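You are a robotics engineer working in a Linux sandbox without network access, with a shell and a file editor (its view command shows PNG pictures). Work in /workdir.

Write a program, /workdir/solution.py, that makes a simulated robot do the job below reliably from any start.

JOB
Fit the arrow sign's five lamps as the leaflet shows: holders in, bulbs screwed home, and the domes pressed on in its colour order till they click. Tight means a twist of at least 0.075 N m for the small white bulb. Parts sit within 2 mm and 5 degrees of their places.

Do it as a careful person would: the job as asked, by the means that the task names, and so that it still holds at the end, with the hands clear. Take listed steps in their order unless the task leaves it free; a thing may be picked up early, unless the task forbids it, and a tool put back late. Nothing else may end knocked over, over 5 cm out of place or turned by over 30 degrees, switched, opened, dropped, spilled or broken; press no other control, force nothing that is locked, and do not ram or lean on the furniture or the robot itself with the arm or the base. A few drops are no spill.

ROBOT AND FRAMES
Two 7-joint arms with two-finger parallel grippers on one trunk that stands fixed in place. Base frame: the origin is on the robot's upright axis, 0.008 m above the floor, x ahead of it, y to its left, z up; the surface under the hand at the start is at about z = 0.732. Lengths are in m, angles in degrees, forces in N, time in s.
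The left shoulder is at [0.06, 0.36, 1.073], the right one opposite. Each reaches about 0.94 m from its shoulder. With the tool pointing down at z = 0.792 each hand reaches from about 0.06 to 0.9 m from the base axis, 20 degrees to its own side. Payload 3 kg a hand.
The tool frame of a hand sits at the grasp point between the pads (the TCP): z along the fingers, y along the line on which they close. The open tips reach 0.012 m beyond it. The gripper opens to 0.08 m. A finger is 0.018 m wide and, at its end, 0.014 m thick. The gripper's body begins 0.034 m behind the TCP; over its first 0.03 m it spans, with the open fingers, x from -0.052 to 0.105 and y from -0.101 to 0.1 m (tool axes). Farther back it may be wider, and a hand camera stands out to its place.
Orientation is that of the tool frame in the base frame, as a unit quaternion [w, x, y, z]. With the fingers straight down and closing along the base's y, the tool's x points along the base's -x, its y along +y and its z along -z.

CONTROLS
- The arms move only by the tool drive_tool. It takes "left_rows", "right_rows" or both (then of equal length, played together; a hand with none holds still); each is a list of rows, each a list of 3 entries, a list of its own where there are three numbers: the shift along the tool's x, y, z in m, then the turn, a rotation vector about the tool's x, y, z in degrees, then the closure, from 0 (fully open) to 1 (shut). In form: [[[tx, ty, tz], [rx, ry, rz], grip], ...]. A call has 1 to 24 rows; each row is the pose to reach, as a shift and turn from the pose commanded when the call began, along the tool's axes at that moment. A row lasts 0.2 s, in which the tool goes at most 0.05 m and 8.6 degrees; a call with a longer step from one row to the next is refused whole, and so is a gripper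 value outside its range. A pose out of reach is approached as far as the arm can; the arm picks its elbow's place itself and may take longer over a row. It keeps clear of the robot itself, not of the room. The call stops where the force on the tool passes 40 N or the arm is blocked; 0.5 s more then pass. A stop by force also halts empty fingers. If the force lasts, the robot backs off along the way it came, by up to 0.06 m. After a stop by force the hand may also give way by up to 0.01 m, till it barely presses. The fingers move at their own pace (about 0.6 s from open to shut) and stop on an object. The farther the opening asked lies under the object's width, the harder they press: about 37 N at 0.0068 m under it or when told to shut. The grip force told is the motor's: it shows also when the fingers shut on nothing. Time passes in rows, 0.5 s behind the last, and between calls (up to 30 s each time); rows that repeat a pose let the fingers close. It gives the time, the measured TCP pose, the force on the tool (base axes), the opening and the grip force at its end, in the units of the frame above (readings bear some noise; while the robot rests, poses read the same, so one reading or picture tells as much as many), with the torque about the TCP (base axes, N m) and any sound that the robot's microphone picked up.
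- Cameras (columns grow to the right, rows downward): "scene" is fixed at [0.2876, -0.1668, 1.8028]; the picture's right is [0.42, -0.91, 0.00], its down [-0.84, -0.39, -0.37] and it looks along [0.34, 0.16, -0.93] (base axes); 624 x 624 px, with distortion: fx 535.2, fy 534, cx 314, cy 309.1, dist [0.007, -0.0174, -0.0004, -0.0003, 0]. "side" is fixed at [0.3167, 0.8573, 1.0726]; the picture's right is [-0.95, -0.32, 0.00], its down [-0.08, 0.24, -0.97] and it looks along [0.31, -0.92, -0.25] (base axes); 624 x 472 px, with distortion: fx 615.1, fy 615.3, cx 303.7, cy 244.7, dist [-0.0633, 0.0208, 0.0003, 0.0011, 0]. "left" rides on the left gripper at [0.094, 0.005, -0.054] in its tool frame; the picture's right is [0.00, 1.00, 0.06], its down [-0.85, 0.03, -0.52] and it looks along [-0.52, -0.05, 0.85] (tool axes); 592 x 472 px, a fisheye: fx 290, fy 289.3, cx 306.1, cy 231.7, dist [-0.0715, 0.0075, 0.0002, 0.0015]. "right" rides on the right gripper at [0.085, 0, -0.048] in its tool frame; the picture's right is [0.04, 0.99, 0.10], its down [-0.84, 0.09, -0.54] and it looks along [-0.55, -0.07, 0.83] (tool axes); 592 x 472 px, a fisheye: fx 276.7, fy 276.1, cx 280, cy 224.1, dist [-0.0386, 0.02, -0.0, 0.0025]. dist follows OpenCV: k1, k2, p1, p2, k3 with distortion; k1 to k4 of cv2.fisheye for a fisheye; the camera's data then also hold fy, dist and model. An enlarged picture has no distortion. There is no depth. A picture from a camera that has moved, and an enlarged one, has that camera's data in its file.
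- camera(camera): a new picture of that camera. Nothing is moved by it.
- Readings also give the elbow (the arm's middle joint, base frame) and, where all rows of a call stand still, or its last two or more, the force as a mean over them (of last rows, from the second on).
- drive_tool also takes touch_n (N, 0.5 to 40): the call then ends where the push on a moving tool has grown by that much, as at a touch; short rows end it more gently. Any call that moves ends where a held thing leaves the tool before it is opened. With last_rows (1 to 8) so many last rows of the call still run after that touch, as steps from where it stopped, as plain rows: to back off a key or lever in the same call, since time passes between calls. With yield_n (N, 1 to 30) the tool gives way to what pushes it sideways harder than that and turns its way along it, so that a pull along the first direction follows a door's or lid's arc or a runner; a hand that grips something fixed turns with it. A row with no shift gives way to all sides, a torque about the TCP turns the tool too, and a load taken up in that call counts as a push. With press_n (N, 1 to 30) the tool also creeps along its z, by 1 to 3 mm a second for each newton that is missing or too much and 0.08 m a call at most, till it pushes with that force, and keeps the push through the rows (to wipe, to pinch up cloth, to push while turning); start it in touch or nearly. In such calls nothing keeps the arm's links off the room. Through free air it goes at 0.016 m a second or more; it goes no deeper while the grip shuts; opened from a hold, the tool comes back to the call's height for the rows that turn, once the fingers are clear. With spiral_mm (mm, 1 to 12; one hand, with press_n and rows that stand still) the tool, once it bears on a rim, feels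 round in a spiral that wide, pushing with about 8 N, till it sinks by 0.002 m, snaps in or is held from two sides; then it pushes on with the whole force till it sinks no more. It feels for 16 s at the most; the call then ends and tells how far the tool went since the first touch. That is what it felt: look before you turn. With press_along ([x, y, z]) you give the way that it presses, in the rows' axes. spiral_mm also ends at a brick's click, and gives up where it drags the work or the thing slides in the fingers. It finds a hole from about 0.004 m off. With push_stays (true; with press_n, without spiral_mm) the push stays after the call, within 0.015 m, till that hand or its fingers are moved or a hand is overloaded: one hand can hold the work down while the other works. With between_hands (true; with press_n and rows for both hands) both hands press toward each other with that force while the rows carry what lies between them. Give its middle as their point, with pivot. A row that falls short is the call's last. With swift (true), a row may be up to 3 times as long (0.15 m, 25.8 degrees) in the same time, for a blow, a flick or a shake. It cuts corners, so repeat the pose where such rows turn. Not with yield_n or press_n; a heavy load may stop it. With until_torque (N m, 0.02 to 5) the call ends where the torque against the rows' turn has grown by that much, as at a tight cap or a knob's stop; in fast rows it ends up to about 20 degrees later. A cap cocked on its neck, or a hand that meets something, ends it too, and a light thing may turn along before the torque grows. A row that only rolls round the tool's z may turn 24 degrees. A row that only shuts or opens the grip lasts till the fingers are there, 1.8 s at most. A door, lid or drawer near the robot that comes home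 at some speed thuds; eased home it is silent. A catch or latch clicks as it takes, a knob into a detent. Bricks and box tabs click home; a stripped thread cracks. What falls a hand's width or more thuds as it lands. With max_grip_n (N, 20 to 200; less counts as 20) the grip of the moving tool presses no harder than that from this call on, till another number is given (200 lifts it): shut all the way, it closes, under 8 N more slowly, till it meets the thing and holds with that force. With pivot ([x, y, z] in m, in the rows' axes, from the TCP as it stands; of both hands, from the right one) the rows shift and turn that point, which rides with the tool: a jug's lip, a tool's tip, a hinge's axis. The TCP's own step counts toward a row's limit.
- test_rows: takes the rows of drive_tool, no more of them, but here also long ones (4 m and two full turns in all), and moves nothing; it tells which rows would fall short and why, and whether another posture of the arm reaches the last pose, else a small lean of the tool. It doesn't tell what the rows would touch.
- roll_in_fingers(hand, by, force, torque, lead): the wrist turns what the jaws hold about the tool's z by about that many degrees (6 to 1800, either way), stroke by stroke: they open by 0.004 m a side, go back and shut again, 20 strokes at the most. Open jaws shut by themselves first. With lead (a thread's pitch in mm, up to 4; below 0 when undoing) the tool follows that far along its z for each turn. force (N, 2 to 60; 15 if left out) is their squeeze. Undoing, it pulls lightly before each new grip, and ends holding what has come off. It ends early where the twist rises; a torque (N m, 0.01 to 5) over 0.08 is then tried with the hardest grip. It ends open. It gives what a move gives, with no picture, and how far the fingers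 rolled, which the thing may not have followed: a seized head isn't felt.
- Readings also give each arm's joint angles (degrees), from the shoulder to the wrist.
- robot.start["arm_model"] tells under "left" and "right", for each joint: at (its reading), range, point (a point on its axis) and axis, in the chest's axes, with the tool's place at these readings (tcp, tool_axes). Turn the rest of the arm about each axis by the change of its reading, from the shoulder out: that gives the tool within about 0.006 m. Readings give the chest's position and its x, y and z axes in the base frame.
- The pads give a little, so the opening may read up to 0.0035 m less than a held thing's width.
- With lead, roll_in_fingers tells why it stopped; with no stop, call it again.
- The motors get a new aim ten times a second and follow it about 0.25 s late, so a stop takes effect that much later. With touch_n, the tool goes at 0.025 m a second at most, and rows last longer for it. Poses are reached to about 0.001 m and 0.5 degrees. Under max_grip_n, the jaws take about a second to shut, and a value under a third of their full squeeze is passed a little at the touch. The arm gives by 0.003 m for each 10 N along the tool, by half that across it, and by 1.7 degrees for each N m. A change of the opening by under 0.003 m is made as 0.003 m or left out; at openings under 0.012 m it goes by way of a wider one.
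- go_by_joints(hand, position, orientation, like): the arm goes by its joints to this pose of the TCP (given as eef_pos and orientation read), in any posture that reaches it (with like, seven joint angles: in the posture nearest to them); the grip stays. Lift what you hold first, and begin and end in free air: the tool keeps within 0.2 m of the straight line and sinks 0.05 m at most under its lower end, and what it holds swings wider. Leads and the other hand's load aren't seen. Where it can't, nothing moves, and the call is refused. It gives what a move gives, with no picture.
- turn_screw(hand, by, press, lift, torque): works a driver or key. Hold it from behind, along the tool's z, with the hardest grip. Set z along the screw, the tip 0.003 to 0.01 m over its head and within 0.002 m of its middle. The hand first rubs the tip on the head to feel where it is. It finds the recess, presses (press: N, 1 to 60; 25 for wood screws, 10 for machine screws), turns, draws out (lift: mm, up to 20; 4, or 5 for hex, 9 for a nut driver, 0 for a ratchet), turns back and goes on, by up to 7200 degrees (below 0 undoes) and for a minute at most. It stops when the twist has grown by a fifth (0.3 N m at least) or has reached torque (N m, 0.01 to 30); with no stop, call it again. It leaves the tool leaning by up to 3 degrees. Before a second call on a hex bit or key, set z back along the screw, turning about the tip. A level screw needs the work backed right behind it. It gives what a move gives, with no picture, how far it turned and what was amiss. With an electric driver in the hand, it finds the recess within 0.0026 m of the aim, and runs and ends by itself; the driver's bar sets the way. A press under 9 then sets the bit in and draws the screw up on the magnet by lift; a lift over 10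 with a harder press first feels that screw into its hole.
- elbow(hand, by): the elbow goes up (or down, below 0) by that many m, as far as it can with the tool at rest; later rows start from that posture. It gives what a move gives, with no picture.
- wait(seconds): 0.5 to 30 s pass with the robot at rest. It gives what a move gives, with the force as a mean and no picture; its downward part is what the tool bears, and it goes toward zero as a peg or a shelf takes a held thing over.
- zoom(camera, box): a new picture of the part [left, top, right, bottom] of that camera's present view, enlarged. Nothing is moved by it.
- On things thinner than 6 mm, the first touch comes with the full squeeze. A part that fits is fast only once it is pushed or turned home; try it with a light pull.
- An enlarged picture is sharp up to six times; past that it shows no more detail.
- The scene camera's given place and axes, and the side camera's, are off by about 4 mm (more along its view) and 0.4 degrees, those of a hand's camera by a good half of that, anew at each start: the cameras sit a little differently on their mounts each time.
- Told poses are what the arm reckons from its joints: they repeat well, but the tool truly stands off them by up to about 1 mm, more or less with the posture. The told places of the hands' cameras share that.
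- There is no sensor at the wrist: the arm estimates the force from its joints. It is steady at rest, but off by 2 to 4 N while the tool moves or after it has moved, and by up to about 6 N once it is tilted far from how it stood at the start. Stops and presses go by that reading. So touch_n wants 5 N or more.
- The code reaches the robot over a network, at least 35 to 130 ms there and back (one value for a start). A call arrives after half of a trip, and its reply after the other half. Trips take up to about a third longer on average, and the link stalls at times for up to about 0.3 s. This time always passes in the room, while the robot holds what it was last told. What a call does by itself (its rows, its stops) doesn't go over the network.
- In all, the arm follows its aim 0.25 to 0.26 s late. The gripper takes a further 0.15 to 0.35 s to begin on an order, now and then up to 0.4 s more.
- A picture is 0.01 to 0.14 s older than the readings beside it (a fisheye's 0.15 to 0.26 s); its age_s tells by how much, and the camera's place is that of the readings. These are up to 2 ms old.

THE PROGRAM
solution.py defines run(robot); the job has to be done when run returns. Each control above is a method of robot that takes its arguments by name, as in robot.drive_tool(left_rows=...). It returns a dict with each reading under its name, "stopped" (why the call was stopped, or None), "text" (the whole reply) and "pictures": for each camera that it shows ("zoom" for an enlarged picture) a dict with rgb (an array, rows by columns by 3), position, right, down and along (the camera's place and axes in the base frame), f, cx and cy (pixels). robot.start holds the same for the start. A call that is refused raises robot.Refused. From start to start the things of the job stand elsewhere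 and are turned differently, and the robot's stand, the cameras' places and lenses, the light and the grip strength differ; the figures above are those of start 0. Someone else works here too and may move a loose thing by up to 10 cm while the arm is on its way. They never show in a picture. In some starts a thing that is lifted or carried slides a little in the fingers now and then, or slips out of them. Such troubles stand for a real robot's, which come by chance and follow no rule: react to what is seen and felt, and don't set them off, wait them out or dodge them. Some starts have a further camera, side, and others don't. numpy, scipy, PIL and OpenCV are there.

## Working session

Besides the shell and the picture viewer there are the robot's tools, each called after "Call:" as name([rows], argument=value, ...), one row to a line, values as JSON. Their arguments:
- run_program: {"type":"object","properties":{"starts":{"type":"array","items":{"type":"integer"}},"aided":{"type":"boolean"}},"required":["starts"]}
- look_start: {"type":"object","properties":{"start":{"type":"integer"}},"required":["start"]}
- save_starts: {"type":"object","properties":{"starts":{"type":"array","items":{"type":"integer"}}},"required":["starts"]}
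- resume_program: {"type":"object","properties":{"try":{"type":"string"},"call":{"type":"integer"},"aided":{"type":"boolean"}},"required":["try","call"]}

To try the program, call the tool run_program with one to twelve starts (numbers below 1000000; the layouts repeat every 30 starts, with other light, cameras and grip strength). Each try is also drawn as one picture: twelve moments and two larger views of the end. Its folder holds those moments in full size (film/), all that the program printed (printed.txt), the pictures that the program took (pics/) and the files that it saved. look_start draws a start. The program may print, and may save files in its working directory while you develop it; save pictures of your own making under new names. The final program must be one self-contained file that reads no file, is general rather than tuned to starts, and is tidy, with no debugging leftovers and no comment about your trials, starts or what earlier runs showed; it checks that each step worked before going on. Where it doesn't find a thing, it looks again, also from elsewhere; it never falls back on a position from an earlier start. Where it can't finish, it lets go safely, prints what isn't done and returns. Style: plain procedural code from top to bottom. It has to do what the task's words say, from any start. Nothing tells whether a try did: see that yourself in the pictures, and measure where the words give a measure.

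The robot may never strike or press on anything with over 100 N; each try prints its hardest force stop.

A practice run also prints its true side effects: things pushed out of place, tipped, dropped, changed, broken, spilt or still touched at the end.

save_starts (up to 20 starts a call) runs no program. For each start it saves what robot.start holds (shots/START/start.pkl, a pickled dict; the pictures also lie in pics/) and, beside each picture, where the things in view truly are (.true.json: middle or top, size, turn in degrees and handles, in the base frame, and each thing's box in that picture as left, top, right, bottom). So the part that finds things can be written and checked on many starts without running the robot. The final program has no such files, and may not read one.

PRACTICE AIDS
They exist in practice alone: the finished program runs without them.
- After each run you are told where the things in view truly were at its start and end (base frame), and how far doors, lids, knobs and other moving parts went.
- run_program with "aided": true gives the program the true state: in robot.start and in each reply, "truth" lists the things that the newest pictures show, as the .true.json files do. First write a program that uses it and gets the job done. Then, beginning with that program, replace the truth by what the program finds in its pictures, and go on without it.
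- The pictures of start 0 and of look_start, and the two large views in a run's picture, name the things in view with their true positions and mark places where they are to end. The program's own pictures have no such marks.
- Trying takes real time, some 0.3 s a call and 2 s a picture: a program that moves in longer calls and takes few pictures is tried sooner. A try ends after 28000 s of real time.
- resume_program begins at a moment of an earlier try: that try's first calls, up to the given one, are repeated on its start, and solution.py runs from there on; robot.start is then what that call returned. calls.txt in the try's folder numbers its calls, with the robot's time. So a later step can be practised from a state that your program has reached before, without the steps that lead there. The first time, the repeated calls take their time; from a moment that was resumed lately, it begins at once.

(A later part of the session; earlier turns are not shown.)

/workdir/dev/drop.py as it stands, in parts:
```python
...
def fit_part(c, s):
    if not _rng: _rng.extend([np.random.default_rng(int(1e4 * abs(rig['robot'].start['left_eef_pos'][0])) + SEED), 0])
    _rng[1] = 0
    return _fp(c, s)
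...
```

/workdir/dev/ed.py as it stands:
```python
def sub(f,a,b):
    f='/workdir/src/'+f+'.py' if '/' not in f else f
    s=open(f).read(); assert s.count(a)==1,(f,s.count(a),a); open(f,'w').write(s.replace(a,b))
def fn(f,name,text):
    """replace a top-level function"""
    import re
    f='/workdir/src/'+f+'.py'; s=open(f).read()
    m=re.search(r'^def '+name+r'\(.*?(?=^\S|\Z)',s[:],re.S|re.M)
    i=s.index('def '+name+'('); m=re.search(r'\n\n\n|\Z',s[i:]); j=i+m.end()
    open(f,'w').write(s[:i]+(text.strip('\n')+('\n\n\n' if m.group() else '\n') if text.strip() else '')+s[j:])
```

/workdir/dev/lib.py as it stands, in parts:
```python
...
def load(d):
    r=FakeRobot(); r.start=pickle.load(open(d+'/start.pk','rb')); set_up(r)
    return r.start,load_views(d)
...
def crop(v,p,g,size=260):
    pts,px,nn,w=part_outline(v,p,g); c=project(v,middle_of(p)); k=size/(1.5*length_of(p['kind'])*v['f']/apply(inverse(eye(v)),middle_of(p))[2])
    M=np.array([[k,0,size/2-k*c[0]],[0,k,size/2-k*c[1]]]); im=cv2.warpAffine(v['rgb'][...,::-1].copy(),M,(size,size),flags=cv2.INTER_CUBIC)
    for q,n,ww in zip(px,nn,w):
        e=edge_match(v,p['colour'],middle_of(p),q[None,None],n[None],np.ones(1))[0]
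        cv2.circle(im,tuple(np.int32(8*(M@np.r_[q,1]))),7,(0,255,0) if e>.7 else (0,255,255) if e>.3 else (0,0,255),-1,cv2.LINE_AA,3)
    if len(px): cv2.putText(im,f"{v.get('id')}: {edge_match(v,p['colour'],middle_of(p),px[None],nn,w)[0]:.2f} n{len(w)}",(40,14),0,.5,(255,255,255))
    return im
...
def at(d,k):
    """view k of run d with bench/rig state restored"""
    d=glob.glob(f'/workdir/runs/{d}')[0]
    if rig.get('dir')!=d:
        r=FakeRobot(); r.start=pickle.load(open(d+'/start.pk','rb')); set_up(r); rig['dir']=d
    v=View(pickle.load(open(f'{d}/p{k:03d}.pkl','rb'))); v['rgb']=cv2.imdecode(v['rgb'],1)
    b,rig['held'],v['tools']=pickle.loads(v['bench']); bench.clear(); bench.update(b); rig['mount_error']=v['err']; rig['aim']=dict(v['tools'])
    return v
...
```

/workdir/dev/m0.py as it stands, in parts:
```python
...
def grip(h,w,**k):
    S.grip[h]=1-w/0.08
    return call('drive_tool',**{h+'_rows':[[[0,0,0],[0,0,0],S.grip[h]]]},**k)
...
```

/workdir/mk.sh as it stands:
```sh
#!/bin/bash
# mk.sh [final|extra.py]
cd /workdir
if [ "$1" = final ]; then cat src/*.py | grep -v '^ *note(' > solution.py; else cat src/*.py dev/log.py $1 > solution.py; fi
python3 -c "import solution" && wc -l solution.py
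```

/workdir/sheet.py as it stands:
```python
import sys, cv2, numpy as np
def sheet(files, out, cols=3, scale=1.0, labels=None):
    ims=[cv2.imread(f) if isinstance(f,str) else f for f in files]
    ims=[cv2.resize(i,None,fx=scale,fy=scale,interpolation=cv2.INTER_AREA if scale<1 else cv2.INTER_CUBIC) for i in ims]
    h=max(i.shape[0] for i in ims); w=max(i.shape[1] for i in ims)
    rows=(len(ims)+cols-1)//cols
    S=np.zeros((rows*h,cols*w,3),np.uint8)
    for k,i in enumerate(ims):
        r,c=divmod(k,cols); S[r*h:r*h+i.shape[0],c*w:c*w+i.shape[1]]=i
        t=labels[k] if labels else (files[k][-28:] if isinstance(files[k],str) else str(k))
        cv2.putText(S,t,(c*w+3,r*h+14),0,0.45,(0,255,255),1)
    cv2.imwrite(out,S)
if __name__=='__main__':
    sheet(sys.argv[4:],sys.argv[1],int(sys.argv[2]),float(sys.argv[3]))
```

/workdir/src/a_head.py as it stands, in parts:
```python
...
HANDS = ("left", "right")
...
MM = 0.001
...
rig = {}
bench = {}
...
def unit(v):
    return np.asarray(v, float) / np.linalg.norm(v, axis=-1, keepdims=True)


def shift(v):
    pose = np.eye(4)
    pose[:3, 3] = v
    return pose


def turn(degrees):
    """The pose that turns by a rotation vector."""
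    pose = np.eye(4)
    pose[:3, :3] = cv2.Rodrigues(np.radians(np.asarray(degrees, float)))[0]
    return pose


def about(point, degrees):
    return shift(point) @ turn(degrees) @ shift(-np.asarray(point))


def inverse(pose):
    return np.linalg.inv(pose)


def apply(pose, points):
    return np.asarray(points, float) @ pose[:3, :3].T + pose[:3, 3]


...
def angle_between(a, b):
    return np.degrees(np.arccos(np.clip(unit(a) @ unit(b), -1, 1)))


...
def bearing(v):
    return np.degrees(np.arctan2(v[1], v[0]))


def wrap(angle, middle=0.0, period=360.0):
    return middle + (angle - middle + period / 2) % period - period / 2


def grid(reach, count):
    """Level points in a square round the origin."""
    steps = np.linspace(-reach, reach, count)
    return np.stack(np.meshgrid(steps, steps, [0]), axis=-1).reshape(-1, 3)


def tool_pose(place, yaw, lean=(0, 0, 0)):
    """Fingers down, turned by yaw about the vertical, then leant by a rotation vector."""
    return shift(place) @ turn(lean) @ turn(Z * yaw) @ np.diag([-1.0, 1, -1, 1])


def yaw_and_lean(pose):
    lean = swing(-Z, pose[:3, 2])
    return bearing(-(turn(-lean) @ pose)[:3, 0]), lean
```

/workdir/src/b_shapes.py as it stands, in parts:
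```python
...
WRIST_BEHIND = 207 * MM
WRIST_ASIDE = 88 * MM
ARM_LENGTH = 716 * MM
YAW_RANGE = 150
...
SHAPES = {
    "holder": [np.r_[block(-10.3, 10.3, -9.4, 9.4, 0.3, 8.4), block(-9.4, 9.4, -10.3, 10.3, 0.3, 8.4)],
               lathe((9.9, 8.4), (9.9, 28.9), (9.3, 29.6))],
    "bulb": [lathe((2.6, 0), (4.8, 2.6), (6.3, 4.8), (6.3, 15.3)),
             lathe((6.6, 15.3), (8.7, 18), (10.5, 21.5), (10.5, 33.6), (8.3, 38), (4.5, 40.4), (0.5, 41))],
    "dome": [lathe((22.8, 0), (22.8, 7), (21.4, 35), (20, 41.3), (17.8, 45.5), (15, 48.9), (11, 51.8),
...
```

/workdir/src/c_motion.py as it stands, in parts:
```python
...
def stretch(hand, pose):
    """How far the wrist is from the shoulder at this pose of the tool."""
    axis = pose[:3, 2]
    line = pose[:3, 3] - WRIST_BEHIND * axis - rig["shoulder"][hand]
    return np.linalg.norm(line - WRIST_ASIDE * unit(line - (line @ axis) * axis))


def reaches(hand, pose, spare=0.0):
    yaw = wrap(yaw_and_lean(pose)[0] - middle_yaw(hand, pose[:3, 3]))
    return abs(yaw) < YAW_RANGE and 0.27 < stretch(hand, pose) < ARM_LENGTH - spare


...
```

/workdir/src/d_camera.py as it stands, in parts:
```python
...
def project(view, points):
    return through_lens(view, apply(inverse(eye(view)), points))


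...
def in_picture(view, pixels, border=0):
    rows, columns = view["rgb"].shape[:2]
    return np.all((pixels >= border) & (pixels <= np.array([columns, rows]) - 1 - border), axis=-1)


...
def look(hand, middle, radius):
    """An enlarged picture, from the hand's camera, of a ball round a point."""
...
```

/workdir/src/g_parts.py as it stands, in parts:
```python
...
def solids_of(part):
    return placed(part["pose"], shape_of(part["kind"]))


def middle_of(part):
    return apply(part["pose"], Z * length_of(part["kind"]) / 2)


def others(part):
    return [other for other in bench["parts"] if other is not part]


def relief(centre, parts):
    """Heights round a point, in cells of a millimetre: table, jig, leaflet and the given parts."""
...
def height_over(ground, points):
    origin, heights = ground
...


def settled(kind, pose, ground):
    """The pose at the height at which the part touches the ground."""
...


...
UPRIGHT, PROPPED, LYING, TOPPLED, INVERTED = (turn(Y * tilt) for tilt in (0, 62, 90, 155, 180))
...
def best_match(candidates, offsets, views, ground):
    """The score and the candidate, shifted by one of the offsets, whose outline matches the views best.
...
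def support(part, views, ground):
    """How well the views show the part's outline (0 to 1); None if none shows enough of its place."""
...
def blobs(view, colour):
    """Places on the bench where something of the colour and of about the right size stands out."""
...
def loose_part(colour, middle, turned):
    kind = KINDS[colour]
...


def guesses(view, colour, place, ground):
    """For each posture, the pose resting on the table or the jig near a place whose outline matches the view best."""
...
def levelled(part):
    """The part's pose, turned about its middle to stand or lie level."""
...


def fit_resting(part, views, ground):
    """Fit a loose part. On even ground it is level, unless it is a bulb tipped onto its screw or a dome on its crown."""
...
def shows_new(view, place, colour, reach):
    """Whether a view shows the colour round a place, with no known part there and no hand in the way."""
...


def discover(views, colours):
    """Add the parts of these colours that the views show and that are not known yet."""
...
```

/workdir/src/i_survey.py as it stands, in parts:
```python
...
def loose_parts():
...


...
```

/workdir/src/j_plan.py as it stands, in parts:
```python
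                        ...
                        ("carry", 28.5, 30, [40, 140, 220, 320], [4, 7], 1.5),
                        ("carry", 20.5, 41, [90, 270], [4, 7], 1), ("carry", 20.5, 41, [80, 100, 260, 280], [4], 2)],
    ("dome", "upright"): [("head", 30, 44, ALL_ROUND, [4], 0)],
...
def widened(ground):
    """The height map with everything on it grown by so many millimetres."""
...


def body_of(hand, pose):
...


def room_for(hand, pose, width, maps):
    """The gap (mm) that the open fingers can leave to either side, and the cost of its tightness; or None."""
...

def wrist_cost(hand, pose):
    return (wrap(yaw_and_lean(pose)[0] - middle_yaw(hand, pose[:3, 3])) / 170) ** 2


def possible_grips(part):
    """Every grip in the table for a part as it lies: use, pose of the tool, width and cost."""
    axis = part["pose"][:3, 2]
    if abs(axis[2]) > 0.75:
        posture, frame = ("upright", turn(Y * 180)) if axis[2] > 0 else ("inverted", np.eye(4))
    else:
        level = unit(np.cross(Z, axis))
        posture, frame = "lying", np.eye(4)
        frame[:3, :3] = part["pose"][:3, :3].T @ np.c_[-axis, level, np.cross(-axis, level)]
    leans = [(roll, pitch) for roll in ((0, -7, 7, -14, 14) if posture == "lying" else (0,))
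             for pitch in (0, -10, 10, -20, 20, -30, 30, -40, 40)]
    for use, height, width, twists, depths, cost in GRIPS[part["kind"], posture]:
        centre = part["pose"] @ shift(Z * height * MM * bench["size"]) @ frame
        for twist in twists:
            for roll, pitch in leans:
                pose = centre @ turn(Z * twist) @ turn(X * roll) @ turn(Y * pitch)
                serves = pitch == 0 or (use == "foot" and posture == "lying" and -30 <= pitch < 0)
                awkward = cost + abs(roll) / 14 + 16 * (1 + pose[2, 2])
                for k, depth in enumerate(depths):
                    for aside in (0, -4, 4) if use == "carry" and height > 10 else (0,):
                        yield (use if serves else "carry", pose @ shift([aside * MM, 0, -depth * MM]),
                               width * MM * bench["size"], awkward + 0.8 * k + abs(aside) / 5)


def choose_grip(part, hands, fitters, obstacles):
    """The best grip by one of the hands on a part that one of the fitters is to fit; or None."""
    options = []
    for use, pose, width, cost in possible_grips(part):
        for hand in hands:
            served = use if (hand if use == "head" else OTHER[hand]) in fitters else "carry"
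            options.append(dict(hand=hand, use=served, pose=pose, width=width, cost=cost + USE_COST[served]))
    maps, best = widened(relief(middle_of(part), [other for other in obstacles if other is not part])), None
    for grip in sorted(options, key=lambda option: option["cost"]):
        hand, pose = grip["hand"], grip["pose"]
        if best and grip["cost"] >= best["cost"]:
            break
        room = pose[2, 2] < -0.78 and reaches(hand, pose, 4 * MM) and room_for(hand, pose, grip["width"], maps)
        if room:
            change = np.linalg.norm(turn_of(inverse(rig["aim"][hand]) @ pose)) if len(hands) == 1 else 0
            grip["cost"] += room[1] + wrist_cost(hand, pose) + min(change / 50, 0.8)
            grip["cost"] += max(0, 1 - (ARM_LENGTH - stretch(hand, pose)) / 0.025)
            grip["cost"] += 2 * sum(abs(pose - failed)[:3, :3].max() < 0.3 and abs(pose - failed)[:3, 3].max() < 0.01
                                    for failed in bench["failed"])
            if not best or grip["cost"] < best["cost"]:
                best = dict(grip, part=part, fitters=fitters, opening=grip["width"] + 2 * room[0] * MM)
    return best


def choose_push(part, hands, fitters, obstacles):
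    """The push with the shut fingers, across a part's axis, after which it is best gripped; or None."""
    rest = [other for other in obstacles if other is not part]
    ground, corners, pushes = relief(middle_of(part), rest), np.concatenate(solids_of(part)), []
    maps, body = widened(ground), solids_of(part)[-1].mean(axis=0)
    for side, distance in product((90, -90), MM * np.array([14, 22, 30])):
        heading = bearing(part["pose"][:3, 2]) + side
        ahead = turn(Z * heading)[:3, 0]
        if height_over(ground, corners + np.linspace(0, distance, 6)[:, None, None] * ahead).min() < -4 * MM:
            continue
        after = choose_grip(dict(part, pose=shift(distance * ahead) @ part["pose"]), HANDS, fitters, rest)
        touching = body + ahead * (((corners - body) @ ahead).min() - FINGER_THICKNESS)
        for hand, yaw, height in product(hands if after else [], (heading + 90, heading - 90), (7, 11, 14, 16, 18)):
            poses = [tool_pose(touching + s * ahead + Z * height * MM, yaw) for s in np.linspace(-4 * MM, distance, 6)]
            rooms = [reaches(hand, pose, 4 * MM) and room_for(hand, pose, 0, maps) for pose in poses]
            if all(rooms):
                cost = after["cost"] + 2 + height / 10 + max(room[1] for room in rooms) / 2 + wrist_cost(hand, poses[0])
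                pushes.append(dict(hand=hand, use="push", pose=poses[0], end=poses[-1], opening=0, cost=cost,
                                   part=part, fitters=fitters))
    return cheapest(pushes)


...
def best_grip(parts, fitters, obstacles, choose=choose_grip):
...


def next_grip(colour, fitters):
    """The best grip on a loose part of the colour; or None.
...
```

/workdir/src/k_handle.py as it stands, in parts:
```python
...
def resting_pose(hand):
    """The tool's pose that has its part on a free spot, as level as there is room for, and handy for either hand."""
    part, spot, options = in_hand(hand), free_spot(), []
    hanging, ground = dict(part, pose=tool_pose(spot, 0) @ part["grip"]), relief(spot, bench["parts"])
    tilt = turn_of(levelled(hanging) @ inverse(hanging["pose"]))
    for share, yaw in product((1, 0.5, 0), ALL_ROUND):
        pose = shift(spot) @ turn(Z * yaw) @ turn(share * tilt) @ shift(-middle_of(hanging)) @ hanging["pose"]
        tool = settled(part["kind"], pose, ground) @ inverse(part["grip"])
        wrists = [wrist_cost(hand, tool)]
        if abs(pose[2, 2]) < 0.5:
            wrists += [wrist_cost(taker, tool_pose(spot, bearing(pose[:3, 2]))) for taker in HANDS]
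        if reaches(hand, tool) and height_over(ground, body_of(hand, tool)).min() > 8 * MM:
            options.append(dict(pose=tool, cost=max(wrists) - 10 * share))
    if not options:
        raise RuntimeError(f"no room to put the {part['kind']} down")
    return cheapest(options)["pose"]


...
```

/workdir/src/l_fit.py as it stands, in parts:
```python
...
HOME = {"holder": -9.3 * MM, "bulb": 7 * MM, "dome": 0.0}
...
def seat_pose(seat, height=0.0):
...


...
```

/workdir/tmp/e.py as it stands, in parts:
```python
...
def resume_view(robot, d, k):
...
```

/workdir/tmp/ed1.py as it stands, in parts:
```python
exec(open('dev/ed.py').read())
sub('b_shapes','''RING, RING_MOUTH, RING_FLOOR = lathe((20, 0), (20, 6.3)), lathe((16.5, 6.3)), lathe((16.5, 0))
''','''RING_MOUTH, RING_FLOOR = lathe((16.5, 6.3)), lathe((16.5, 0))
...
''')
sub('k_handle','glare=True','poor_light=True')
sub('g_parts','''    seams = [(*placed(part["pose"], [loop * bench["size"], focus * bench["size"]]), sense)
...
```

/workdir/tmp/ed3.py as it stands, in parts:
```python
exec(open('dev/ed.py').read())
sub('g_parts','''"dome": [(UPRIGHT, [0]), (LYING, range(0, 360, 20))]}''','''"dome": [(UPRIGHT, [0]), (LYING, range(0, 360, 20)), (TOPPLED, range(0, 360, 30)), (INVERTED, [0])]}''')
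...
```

View /workdir/tmp/a.png

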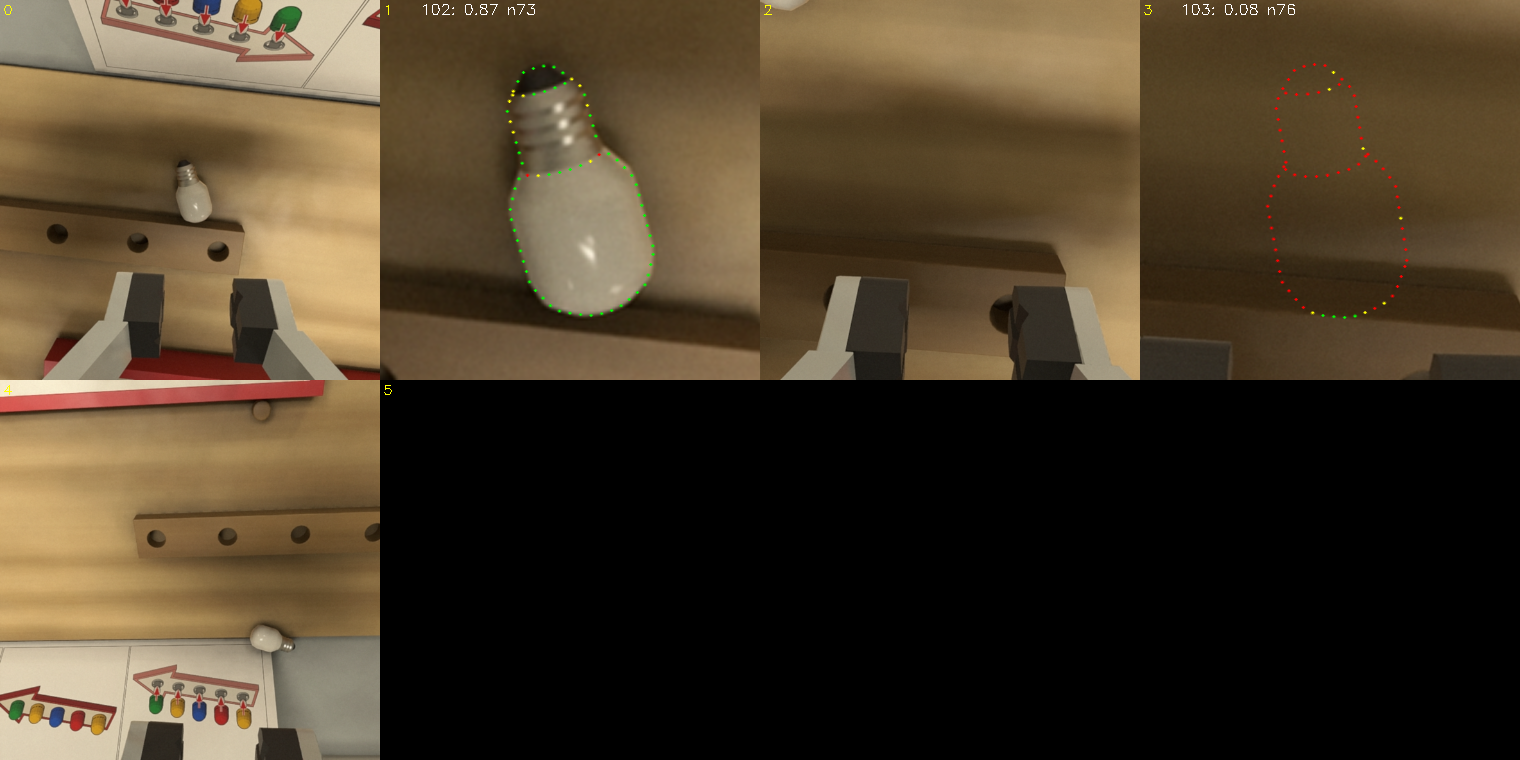

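```bash
cd /workdir && cat > tmp/q.py <<'E'
exec(open('/workdir/dev/lib.py').read())
import collections
T=np.array([.898,.103,.75]); ims=[]
for k in range(104,177):
    v=at('028_start91',k)
    if k in (117,129,141,153,165): print(k,'known',[middle_of(p)/MM for p in loose_parts() if p['kind']=='bulb'])
    if not in_picture(v,project(v,T),10): continue
    bench['parts']=[p for p in bench['parts'] if p['seat'] is not None or p['kind']!='bulb']
    g=relief(T,bench['parts'])
    s,p=best_match([loose_part('white',T,turn(Z*y)@LYING) for y in range(0,360,10)],grid(3*MM,7),[v],g)
    B=[pl for pl in blobs(v,'white') if np.linalg.norm((pl-T)[:2])<.025]
    r=[(bool(shows_new(v,pl,'white',7*MM)),len(guesses(v,'white',pl,g))) for pl in B]
    if k<142: print(k,round(s,2),p['pose'][:3,2],r); ims.append(crop(v,p,g,200))
    if k==104: P=p
cv2.imwrite('tmp/a.png',np.hstack(ims[:7]))
p=P
print(apply(inverse(bench['jig']),middle_of(p))/MM, bench['leaflet'],bench['size'], rig['shoulder'])
maps = widened(relief(middle_of(p), others(p)))
C=collections.Counter()
for use,pose,w,c in possible_grips(p):
    for h in HANDS:
        C[h,bool(pose[2,2]<-.78),bool(reaches(h,pose,4*MM)),bool(height_over(maps[5], body_of(h,pose)).min() > 4 * MM),bool(room_for(h,pose,w,maps))]+=1
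for k in sorted(C): print(k,C[k])
print([stretch(h,tool_pose(middle_of(p),0)) for h in HANDS])
E
python3 tmp/q.py
```

```text
104 0.83 [-0.5  -0.87  0.  ] [(True, 4)]
108 0.84 [-0.5  -0.87  0.  ] [(True, 4)]
109 0.76 [-0.5  -0.87  0.  ] [(True, 4)]
110 0.69 [-0.5  -0.87  0.  ] [(True, 3), (True, 0)]
114 0.83 [-0.5  -0.87  0.  ] [(True, 4)]
117 known []
120 0.84 [-0.5  -0.87  0.  ] [(True, 4)]
121 0.74 [-0.5  -0.87  0.  ] [(True, 4)]
129 known []
133 0.8 [-0.5  -0.87  0.  ] [(True, 4)]
134 0.73 [-0.5  -0.87  0.  ] [(True, 4)]
138 0.83 [-0.5  -0.87  0.  ] [(True, 4)]
141 known []
153 known []
165 known []
[-198.87  239.12  -10.61] 0.24389653611456877 1.0275784764490428 {'left': array([0.06, 0.36, 1.07]), 'right': array([ 0.06, -0.36,  1.07])}
('left', False, False, False, False) 788
('left', False, False, True, False) 19
('left', False, True, False, False) 81
('left', False, True, True, False) 8
('left', False, True, True, True) 4
('left', True, False, False, False) 3113
('left', True, False, True, False) 33
('left', True, False, True, True) 1
('left', True, True, False, False) 3
('right', False, False, False, False) 870
('right', False, False, True, False) 26
('right', False, False, True, True) 4
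('right', True, False, False, False) 3119
('right', True, False, True, False) 30
('right', True, False, True, True) 1
[np.float64(0.7971769464322205), np.float64(0.876511419140141)]
```

View /workdir/tmp/a.png

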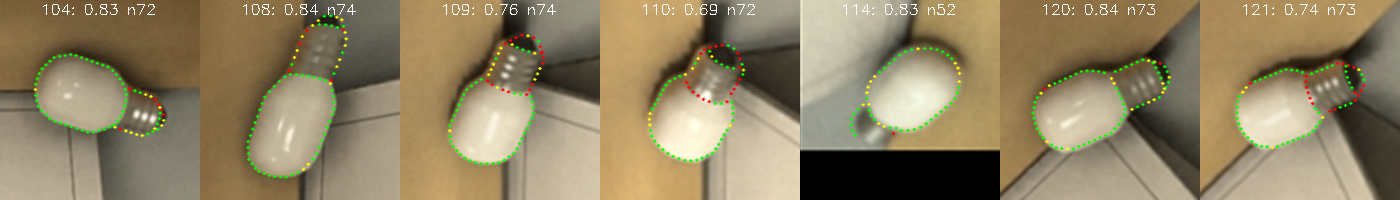

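```bash
cd /workdir && cat > tmp/q.py <<'E'
exec(open('/workdir/dev/lib.py').read())
T=np.array([.898,.103,.75]); ims=[]
for k in (104,108):
    v=at('028_start91',k)
    for pl in [pl for pl in blobs(v,'white') if np.linalg.norm((pl-T)[:2])<.025]:
        g=relief(pl,bench['parts'])
        print('level',pl[2] - np.median(height_over(g, pl + grid(14*MM, 29))), bench['table'])
        for q in guesses(v,'white',pl,g):
            f=fit_resting(q,[v],g); print(k,middle_of(q)/MM,middle_of(f)/MM,f['pose'][:3,2],support(f,[v],g),height_over(g,middle_of(f)),apply(inverse(bench['jig']),middle_of(f))/MM)
E
python3 tmp/q.py; grep -h read_leaflet runs/02[238]*/notes.txt | awk '{print $NF}' | tr '\n' ' '; echo;  grep -h 'survey:' runs/02[238]*/notes.txt | awk '{print $6}' | tr '\n' ' '
cat > dev/t18.py <<'E'
# how often has a moved part no grip?
exec(open('/workdir/dev/lib.py').read())
from multiprocessing import Pool
import re
L={}
for d in sorted(glob.glob('/workdir/runs/0[12]*_start*')):
    if os.path.exists(d+'/p021.pkl') and 'read_leaflet:' in open(d+'/notes.txt').read(): L[int(re.search(r'start(\d+)',d)[1])%30]=d.split('/')[-1]
def one(n):
    at(L[n],20); bench['failed']=[]; r=np.random.default_rng(n); out=[]; P=list(bench['parts'])
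    while len(out)<int(sys.argv[1]):
        p=P[r.integers(len(P))]; d=turn(Z*r.uniform(0,360))[:3,0]*r.uniform(.04,.1)
        q=dict(p,pose=shift(d)@about(middle_of(p),Z*r.uniform(-180,180))@levelled(p))
        g=relief(middle_of(q),others(p)); q['pose']=settled(q['kind'],q['pose'],g)
        c=np.concatenate(solids_of(q)); low=c[:,2].min()
        if low>bench['table']+.010 or abs(middle_of(q)[2]-height_over(g,middle_of(q))-low)>MM: continue
        gr=best_grip([q],HANDS,[q]) or best_grip([q],HANDS,[q],choose_push)
        out.append((n,L[n],q,gr and (gr['use'],gr['cost'],angle_between(-Z,gr['pose'][:3,2])),min(np.linalg.norm(middle_of(q)-s) for s in rig['shoulder'].values()),apply(inverse(bench['jig']),middle_of(q))/MM, bearing(q['pose'][:3,2])-bearing(bench['jig'][:3,0])))
    return out
cv2.setNumThreads(1)
with Pool(2) as p: R=sum(p.map(one,sorted(L),1),[])
pickle.dump(R,open('/workdir/tmp/t18.pk','wb'))
B=[r for r in R if not r[3]]
print(len(L),len(R),len(B))
for r in sorted(B,key=lambda r:r[4]): print(r[0],r[2]['kind'],round(angle_between(Z,r[2]['pose'][:3,2])),round(r[4],3),np.int32(r[5][:2]),int(wrap(r[6])),end=' | ')
E
echo; time OMP_NUM_THREADS=1 timeout 570 python3 dev/t18.py 40
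```

```text
level 0.7393356561660767 0.7307039825745232
104 [891.02  90.27 750.13] [889.86  89.82 751.71] [0.44 0.9  0.02] 0.7098270705275064 0.012376395265947693 [-185.96  232.21   -8.89]
104 [898.18 102.54 750.13] [895.73 102.34 752.44] [-0.47 -0.88  0.01] 0.8922871866068386 0.013109231564497836 [-198.99  236.84   -8.16]
104 [895.13 101.31 752.63] [894.12 100.37 753.09] [-0.62 -0.69  0.38] 0.7981290059170468 0.013755327766116321 [-196.88  235.42   -7.52]
104 [877.57  96.57 760.4 ] [877.58  96.95 760.41] [0. 0. 1.] 0.5311109685204841 0.021070335666749984 [-191.86  219.3    -0.2 ]
level 0.7393356561660767 0.7307039825745232
108 [893.02  89.06 750.13] [890.81  90.15 751.63] [0.45 0.89 0.03] 0.7025811348445817 0.012290947191126778 [-186.38  233.12   -8.98]
108 [898.13 103.38 750.13] [897.66 103.19 751.12] [-0.46 -0.89  0.03] 0.8893666406503302 0.011779930701249275 [-200.02  238.67   -9.49]
108 [897.21 100.51 752.63] [896.46 102.32 752.99] [-0.55 -0.7   0.45] 0.8206001833912822 0.013658178476838367 [-199.04  237.56   -7.61]
108 [885.12  97.06 760.4 ] [887.94  96.01 760.39] [-0.  0.  1.] 0.5862225126550135 0.021056499761821446 [-191.93  229.7    -0.21]
237.46 242.15 241.0 234.98 241.71 241.61 241.61 236.67 241.52 245.57 239.13 240.73 239.95 238.55 249.9 243.31 238.89 239.1 240.35 243.9 242.82 241.39 248.37 240.88 237.53 245.15 244.43 234.88 
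102.23 102.82 99.6 98.09 103.95 98.92 100.28 96.87 103.5 98.63 98.77 98.38 101.47 97.56 99.95 103.08 102.64 97.61 102.79 102.76 101.3 100.45 97.61 98.0 98.4 102.85 100.34 96.78 Traceback (most recent call last):
  File "/workdir/dev/t18.py", line 7, in <module>
    if os.path.exists(d+'/p021.pkl') and 'read_leaflet:' in open(d+'/notes.txt').read(): L[int(re.search(r'start(\d+)',d)[1])%30]=d.split('/')[-1]
                                                            ~~~~^^^^^^^^^^^^^^^^
FileNotFoundError: [Errno 2] No such file or directory: '/workdir/runs/010_start1/notes.txt'

real	0m0.372s
user	0m0.323s
sys	0m0.048s
```

```bash
cd /workdir && sed -i "s#if os.path.exists(d+'/p021.pkl') and#if os.path.exists(d+'/p021.pkl') and os.path.exists(d+'/notes.txt') and#" dev/t18.py && time OMP_NUM_THREADS=1 timeout 570 python3 dev/t18.py 40
```

```text
30 1200 12
26 bulb 90 0.884 [250 255] 12 | 28 bulb 90 0.889 [-128  235] 5 | 13 bulb 90 0.89 [107 230] -23 | 11 bulb 90 0.906 [-259  287] 5 | 15 bulb 90 0.908 [-248  315] 71 | 12 holder 0 0.912 [-240  283] -39 | 6 bulb 90 0.922 [-14 228] 147 | 2 holder 0 0.926 [-227  289] 96 | 7 bulb 90 0.927 [-52 235] 170 | 26 holder 0 0.928 [-284  310] 162 | 24 bulb 90 0.928 [-293  278] 121 | 18 bulb 90 0.931 [-268  265] 128 | 
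real	0m33.376s
user	1m4.396s
sys	0m0.226s
```

```bash
cd /workdir && python3 - <<'E'
import pickle,re,glob,numpy as np
st=pickle.load(open('runs/028_start91/start.pk','rb'))
print(st['arm_model']['left'])
Q=[]
for f in glob.glob('runs/02[238]*/moves.txt'):
    for l in open(f):
        m=re.search(r'q=(\[.*?\])',l)
        if m: Q.append(eval(m[1]))
print(np.percentile(Q,[0,1,50,99,100],axis=0))
E
cat tmp/resume.py; grep -l 'out of reach' runs/02[2378]*/moves.txt
```

```text
{'at': [10.67, -15.77, 8.84, 136.65, 2.82, 58.99, 17.7], 'range': [[-164.0, 164.0], [-99.0, 99.0], [-164.0, 164.0], [6.0, 174.0], [-164.0, 164.0], [-33.0, 179.0], [-209.0, 119.0]], 'point': [[0.06, 0.36, 0.0], [0.06, 0.36, 0.0], [-0.0244, 0.3759, 0.3041], [0.0504, 0.3489, 0.3263], [0.403, 0.2319, 0.1989], [0.403, 0.2319, 0.1989], [0.4868, 0.2051, 0.0919]], 'axis': [[0.0, 0.0, -1.0], [0.1851, 0.9827, 0.0], [0.2671, -0.0503, -0.9624], [0.3282, 0.9437, 0.0418], [-0.8162, 0.2611, 0.5154], [0.3045, 0.9525, -0.0004], [0.0003, 0.0003, 1.0]], 'slides': [False, False, False, False, False, False, False], 'tcp': [0.4868, 0.205, -0.0081], 'tool_axes': [[-1.0, 0.0005, 0.0003], [0.0005, 1.0, -0.0003], [-0.0003, -0.0003, -1.0]]}
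[[ -83.    -46.   -108.     43.   -100.    -22.   -182.  ]
 [ -44.97  -32.    -39.     53.    -30.      2.   -135.  ]
 [  21.     31.      1.    118.      1.     41.    -32.  ]
 [  68.     68.     75.    163.     85.     68.     66.  ]
 [ 139.     78.    103.    174.     94.     80.     92.  ]]
def resume(robot, d, n):
    class F: start = pickle.load(open(f'/workdir/runs/{d}/start.pk', 'rb'))
    set_up(F)
    b, g = pickle.load(open(f'/workdir/runs/{d}/state{n:04d}.pk', 'rb')); bench.update(b); rig.update(g)
    rig['robot'] = robot
    if 'left_eef_pos' in robot.start: rig['reply'] = robot.start
    pickle.dump(F.start, open('start.pk', 'wb'))
def resume_view(robot, d, k):
    class F: start = pickle.load(open(f'/workdir/runs/{d}/start.pk', 'rb'))
    set_up(F)
    v = pickle.load(open(f'/workdir/runs/{d}/p{k:03d}.pkl', 'rb'))
    b, rig['held'], rig['aim'] = pickle.loads(v['bench']); bench.update(b); rig['mount_error'] = v['err']
    rig['robot'] = robot
    call('wait', seconds=0.5)
    for h in HANDS: rig['closure'][h] = 1.0 if rig['held'][h] else float(np.clip(1 - opening(h) / FULL_OPENING, 0, 1))
    pickle.dump(F.start, open('start.pk', 'wb'))
```

```bash
cd /workdir && sed -i 's/^for r in sorted(B/if len(sys.argv)>2:\n  for r in sorted(B/' dev/t18.py && OMP_NUM_THREADS=1 timeout 570 python3 dev/t18.py 300 && cp tmp/t18.pk tmp/t18base.pk && cat > dev/t19.py <<'E'
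# retry the gripless samples of t18 with all bulbs (or holders) seated
exec(open('/workdir/dev/lib.py').read())
import collections
B=[r for r in pickle.load(open('/workdir/tmp/t18base.pk','rb')) if not r[3]]
left=[]
for r in B:
    at(r[1],20); bench['failed']=[]; q=r[2]
    S=[dict(kind=k,colour='x',seat=s,pose=seat_pose(s,HOME[k])) for k in list(SHAPES)[:list(SHAPES).index(q['kind'])+1] for s in range(4)]
    gr=best_grip([q],HANDS,[q]+S) or best_grip([q],HANDS,[q]+S,choose_push)
    if not gr: left.append(r)
print(len(B),len(left),'beyond .94:',sum(r[4]>.94 for r in left))
for r in sorted(left,key=lambda r:r[4]):
    if r[4]<.94: print(r[0],r[2]['kind'][0],round(angle_between(Z,r[2]['pose'][:3,2])),round(r[4],3),*np.int32(r[5][:2]),int(wrap(r[6])),end=' | ')
E
python3 dev/t19.py
```

```text
30 9000 120
120 120 beyond .94: 37
24 b 90 0.699 61 72 -161 | 14 b 90 0.741 -141 59 7 | 5 b 90 0.754 57 64 12 | 29 b 90 0.77 67 76 -89 | 2 b 90 0.831 124 232 30 | 17 b 90 0.846 -234 265 -174 | 19 b 90 0.848 -240 260 -22 | 19 b 90 0.855 -93 238 -8 | 2 b 90 0.855 62 238 -154 | 16 b 90 0.86 -227 252 -130 | 26 b 90 0.875 99 233 34 | 2 b 90 0.878 -4 234 34 | 28 b 90 0.88 -238 271 -24 | 5 b 90 0.88 -230 258 -47 | 28 b 90 0.882 -146 236 22 | 29 b 90 0.882 -241 251 156 | 11 b 90 0.882 -230 262 -149 | 26 b 90 0.884 250 255 12 | 23 h 0 0.884 -222 276 -114 | 26 b 90 0.885 245 256 150 | 26 b 90 0.889 274 261 -143 | 28 b 90 0.889 -128 235 5 | 13 b 90 0.89 107 230 -23 | 10 h 0 0.892 -234 280 150 | 28 b 90 0.892 -229 282 -126 | 24 b 90 0.896 -147 230 17 | 26 b 90 0.897 229 269 -54 | 10 h 0 0.897 -238 286 -71 | 23 b 90 0.897 -288 299 100 | 26 h 0 0.902 -226 268 -146 | 15 b 90 0.903 -244 309 -60 | 26 b 90 0.903 234 276 123 | 11 b 90 0.906 -259 287 5 | 9 b 90 0.908 -283 322 107 | 15 b 90 0.908 -248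 315 71 | 15 b 90 0.909 -246 315 63 | 12 b 90 0.909 37 234 0 | 22 b 90 0.909 -251 262 51 | 27 b 90 0.91 -227 302 85 | 27 b 90 0.911 -231 304 -109 | 5 b 90 0.911 -252 298 -81 | 12 h 0 0.912 -240 283 -39 | 2 h 0 0.912 -226 274 60 | 5 d 0 0.912 237 268 179 | 3 b 90 0.912 -189 236 14 | 24 b 90 0.913 -189 231 150 | 22 d 0 0.913 239 260 25 | 10 b 90 0.916 -30 231 -156 | 25 b 90 0.917 -233 251 169 | 16 b 90 0.918 52 229 174 | 6 b 90 0.918 -12 222 179 | 10 b 90 0.919 56 227 27 | 3 b 90 0.922 -150 229 20 | 6 b 90 0.922 -14 228 147 | 10 b 90 0.925 -11 232 -30 | 15 h 0 0.925 239 277 -28 | 2 h 0 0.926 -227 289 96 | 7 b 90 0.927 -52 235 170 | 1 b 90 0.928 -161 223 12 | 26 h 0 0.928 -284 310 162 | 15 h 0 0.928 229 280 142 | 22 d 0 0.928 59 219 20 | 13 h 0 0.928 -238 286 89 | 24 b 90 0.928 -293 278 121 | 18 b 90 0.929 -159 224 176 | 22 d 0 0.929 54 222 16 | 13 h 0 0.93 -266 288 -132 | 18 b 90 0.931 -268 265 128 | 10 b 90 0.932 26 232 154 | 23 d 0 0.932 407 257 -50 | 13 b 90 0.933 -508 249 160 | 18 b 90 0.933 -251 262 -88 | 14 b 90 0.935 -225 250 143 | 24 b 90 0.935 -277 281 153 | 14 b 90 0.936 -266 261 23 | 1 b 90 0.936 -175 236 -24 | 1 b 90 0.938 -119 223 -48 | 1 b 90 0.939 -106 219 104 | 14 h 0 0.939 -237 257 -19 | 24 b 90 0.939 -273 284 143 | 1 b 90 0.939 -145 231 -13 | 18 h 0 0.939 -291 283 175 | 3 b 90 0.94 -261 291 102 | 
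```

```bash
cd /workdir && cat > dev/t20.py <<'E'
# mover events
exec(open('/workdir/dev/lib.py').read())
import re
n=0
for d in sorted(glob.glob('/workdir/runs/0[123]*_start*')):
    if not (os.path.exists(d+'/p021.pkl') and os.path.exists(d+'/notes.txt')): continue
    N=open(d+'/notes.txt').read()
    if 'read_leaflet:' not in N or 'DROP' in N: continue
    d=d.split('/')[-1]; at(d,20); n+=1; seen=[]; P=list(bench['parts'])
    for m in re.finditer(r'forget (\w+) (\w+) \[(.*?)\]',N):
        p=np.array(m[3].split(),float)*MM; j=apply(inverse(bench['jig']),p)
        if min(np.linalg.norm(middle_of(q)-p) for q in P if q['colour']==m[2])>.02 and np.linalg.norm(p[:2]-[.45,0])>.1:
            last=[s for s in seen if s[0]==m[2]]
            if last: print(d,m[2],np.int32(apply(inverse(bench['jig']),last[-1][1])[:2]/MM),np.int32(j[:2]/MM),int(np.linalg.norm(p-last[-1][1])/MM),round(min(np.linalg.norm(p-s) for s in rig['shoulder'].values()),3))
        seen.append((m[2],p))
print(n)
E
python3 dev/t20.py
```

```text
021_start15 black [-254  -80] [-324  -69] 71 0.554
021_start25 black [-305  -86] [-233  -67] 74 0.636
021_start25 white [ 45 217] [  20 -180] 399 0.53
021_start6 black [-284  193] [-360  200] 76 0.8
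021_start6 white [164 178] [  98 -180] 365 0.571
021_start6 white [ 57 177] [-179 -181] 430 0.541
021_start6 blue [ 88 128] [ 100 -180] 309 0.561
022_start10 white [ 92 207] [ 101 -178] 385 0.565
022_start10 white [ 101 -178] [  94 -178] 6 0.566
022_start16 black [139 197] [ -79 -178] 435 0.545
022_start16 white [-257  180] [ -80 -180] 401 0.545
022_start16 white [-147  209] [ -79 -181] 397 0.546
022_start16 white [ -79 -181] [ -79 -180] 1 0.546
022_start16 white [ -6 203] [ -83 -178] 389 0.545
022_start16 yellow [ 385 -116] [ -79 -178] 469 0.538
022_start8 yellow [229 142] [314 126] 86 0.721
022_start9 black [-242   65] [-318    0] 99 0.614
022_start9 white [ 24 193] [  38 -178] 372 0.527
023_start20 black [-373  -89] [-296  -63] 80 0.579
023_start26 black [-232  229] [-325  213] 93 0.828
023_start29 black [ 79 204] [-119 -179] 432 0.546
023_start29 white [-178  187] [-119 -180] 373 0.548
023_start29 white [-275  169] [-119 -179] 382 0.548
028_start100 white [ 91 206] [ 100 -179] 386 0.564
028_start90 black [-309  189] [-223  202] 86 0.828
028_start92 black [182 122] [242 128] 61 0.709
028_start96 white [164 178] [-161 -178] 482 0.552
028_start96 white [ 57 177] [ 120 -179] 362 0.566
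028_start96 blue [ 88 128] [-160 -178] 395 0.542
028_start97 black [-350  -93] [-303  -65] 54 0.583
028_start97 white [-48 193] [-199 -178] 400 0.549
028_start99 black [ -7 159] [ 64 132] 77 0.765
028_start99 white [ 24 194] [  42 -177] 371 0.527
028_start99 white [  42 -177] [  40 -180] 3 0.525
49
```

```bash
cd /workdir && cat > tmp/e1.py <<'E'
exec(open('dev/ed.py').read())
fn('c_motion','stretch','''def wrist_of(hand, pose):
    """Where the wrist is at this pose of the tool: behind it, and off its axis toward the shoulder."""
    axis = pose[:3, 2]
    line = pose[:3, 3] - rig["shoulder"][hand]
    return pose[:3, 3] - WRIST_BEHIND * axis - WRIST_ASIDE * unit(line - (line @ axis) * axis)


def stretch(hand, pose):
    return np.linalg.norm(wrist_of(hand, pose) - rig["shoulder"][hand])
''')
sub('j_plan','''("carry", 20.5, 41, [80, 100, 260, 280], [4], 2)],''','''("carry", 20.5, 41, [80, 100, 260, 280], [4], 2),
                        ("carry", 18, 43, [65, 115, 245, 295], [4, 7], 4)],''')
sub('j_plan','''def wrist_cost(hand, pose):''','''def wrist_clears(hand, pose, parts):
    """Whether the wrist, which comes low when the hand leans far out, keeps off the parts."""
    wrist = wrist_of(hand, pose)
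    axle = unit(np.cross(pose[:3, 2], wrist - rig["shoulder"][hand]))
    return all(np.linalg.norm(corners - np.outer(np.clip(corners @ axle, -0.09, 0.09), axle), axis=1).min() > WRIST_RADIUS
               for corners in (np.concatenate(solids_of(part)) - wrist for part in parts))


def wrist_cost(hand, pose):''')
sub('b_shapes','''ARM_LENGTH =''','''WRIST_RADIUS = 56 * MM
ARM_LENGTH =''')
sub('j_plan','''    maps, best = widened(relief(middle_of(part), [other for other in obstacles if other is not part])), None
''','''    rest = [other for other in obstacles if other is not part]
    maps, best = widened(relief(middle_of(part), rest)), None
''')
sub('j_plan','''        room = pose[2, 2] < -0.78 and reaches(hand, pose, 4 * MM) and room_for(hand, pose, grip["width"], maps)
        if room:''','''        room = pose[2, 2] < -0.73 and reaches(hand, pose, 2 * MM) and room_for(hand, pose, grip["width"], maps)
        if room and wrist_clears(hand, pose, rest):''')
sub('j_plan','''(0, -10, 10, -20, 20, -30, 30, -40, 40)]''','''(0, -10, 10, -20, 20, -30, 30, -35, 35, -40, 40)]''')
sub('j_plan','''16 * (1 + pose[2, 2])''','''16 * (1 + pose[2, 2]) + 3 * (pose[2, 2] > -0.83)''')
E
python3 tmp/e1.py; sed -i "s/if not r\[3\]\]/if not r[3] and abs(r[5][0])<372 and r[5][1]<241]/" dev/t19.py; python3 dev/t19.py; cat > tmp/q.py <<'E'
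exec(open('/workdir/dev/lib.py').read())
V=[at('028_start91',k) for k in (108,109,104)]
for W in (V[2:],V):
    at('028_start91',104); discover(W,['white']); g=next_grip('white',HANDS)
    print(g and (g['hand'],g['part']['colour'],g['cost'],g['pose'][:3,3]/MM,yaw_and_lean(g['pose']),g['width'],g['opening'],stretch('left',g['pose']),wrist_of('left',g['pose'])))
E
python3 tmp/q.py
```

```text
35 16 beyond .94: 2
24 b 90 0.699 61 72 -161 | 14 b 90 0.741 -141 59 7 | 5 b 90 0.754 57 64 12 | 29 b 90 0.77 67 76 -89 | 19 b 90 0.855 -93 238 -8 | 3 b 90 0.912 -189 236 14 | 24 b 90 0.913 -189 231 150 | 10 b 90 0.916 -30 231 -156 | 16 b 90 0.918 52 229 174 | 3 b 90 0.922 -150 229 20 | 6 b 90 0.922 -14 228 147 | 10 b 90 0.932 26 232 154 | 1 b 90 0.936 -175 236 -24 | 1 b 90 0.939 -106 219 104 | ('left', 'white', np.float64(14.077038116651044), array([893.47, 103.56, 755.51]), (np.float64(152.35572986822828), array([-18.95, -35.23,   0.  ])), np.float64(0.04213071753441076), np.float64(0.05313071753441076), np.float64(0.7060124886712078), array([0.71, 0.17, 0.86]))
('left', 'white', np.float64(14.86864437117835), array([893.62, 104.86, 755.68]), (np.float64(152.9777132615562), array([-19.41, -34.99,   0.  ])), np.float64(0.04213071753441076), np.float64(0.05313071753441076), np.float64(0.7058681406242415), array([0.71, 0.17, 0.86]))
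```

```bash
cd /workdir && cat > tmp/e1.py <<'E'
exec(open('dev/ed.py').read())
sub('k_handle','''        if reaches(hand, tool) and height_over(ground, body_of(hand, tool)).min() > 8 * MM:
''','''        room = height_over(ground, body_of(hand, tool)).min() > 8 * MM and wrist_clears(hand, tool, bench["parts"])
        if room and reaches(hand, tool):
''')
E
python3 tmp/e1.py; cat tmp/resume.py > tmp/e.py; cat >> tmp/e.py <<'E'
def run(robot):
    resume_view(robot,'028_start91',104)
    discover([look('left',np.array([.86,.07,.75]),.15)],['white'])
    bench['searches']=6
    fit_part('white',4)
E
./mk.sh tmp/e.py; python3 -c "
import pickle; print(pickle.load(open('runs/028_start91/p104.pkl','rb'))['call'])"
```

```text
1873 solution.py
458
```

Call:
resume_program(try="028_start91", call=458)

```text
start 91: the program ran to its end; ended at 1296 s after 63 calls; force stops 0; side effects: none; picture: runs/029_start91/film.png
truly, at the start (base frame, m): black lamp holder middle [0.592, 0.272, 0.755], turned -93.0 degrees; black lamp holder middle [0.511, 0.054, 0.741], turned -159.0 degrees; black lamp holder middle [0.846, 0.191, 0.755], turned -77.0 degrees; black lamp holder middle [0.814, 0.286, 0.755], turned -39.0 degrees; black lamp holder middle [0.791, -0.255, 0.755], turned -110.0 degrees; small white bulb middle [0.783, 0.316, 0.741], turned 78.0 degrees; yellow lamp dome middle [0.818, -0.081, 0.768], turned 142.0 degrees; small white bulb middle [0.837, 0.232, 0.75], turned -27.0 degrees; red lamp dome middle [0.685, -0.516, 0.759], turned -45.0 degrees; small white bulb middle [0.828, 0.037, 0.75], turned -74.0 degrees; blue lamp dome middle [0.73, -0.29, 0.768], turned -118.0 degrees; small white bulb middle [0.777, -0.13, 0.75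], turned 123.0 degrees; yellow lamp dome middle [0.561, -0.463, 0.764], turned -113.0 degrees; small white bulb middle [0.787, -0.182, 0.75], turned 89.0 degrees; green lamp dome middle [0.717, -0.365, 0.768], turned -82.0 degrees; arrow sign body middle [0.641, -0.072, 0.754], turned -96.0 degrees
truly, at the end (base frame, m): black lamp holder middle [0.643, -0.05, 0.767], turned -95.0 degrees; black lamp holder middle [0.635, -0.124, 0.767], turned -5.0 degrees; black lamp holder middle [0.628, -0.198, 0.767], turned 176.0 degrees; black lamp holder middle [0.65, 0.025, 0.767], turned -5.0 degrees; black lamp holder middle [0.657, 0.099, 0.767], turned 175.0 degrees; small white bulb middle [0.643, -0.05, 0.789], turned -165.0 degrees; yellow lamp dome middle [0.467, 0.004, 0.759], turned -153.0 degrees; small white bulb middle [0.635, -0.124, 0.789], turned -105.0 degrees; red lamp dome middle [0.685, -0.516, 0.759], turned -45.0 degrees; small white bulb middle [0.628, -0.198, 0.789], turned 171.0 degrees; blue lamp dome middle [0.73, -0.29, 0.768], turned -118.0 degrees; small white bulb middle [0.657, 0.099, 0.789], turned -156.0 degrees; yellow lamp dome middle [0.561, -0.463, 0.764], turned -112.0 degrees; small white bulb middle [0.65, 0.025, 0.789], turned -136.0 degrees; green lamp dome middle [0.718, -0.365, 0.768], turned -82.0 degrees; arrow sign body middle [0.64, -0.072, 0.754], turned -96.0 degrees
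Lamp 5: the white bulb is not where it was
```

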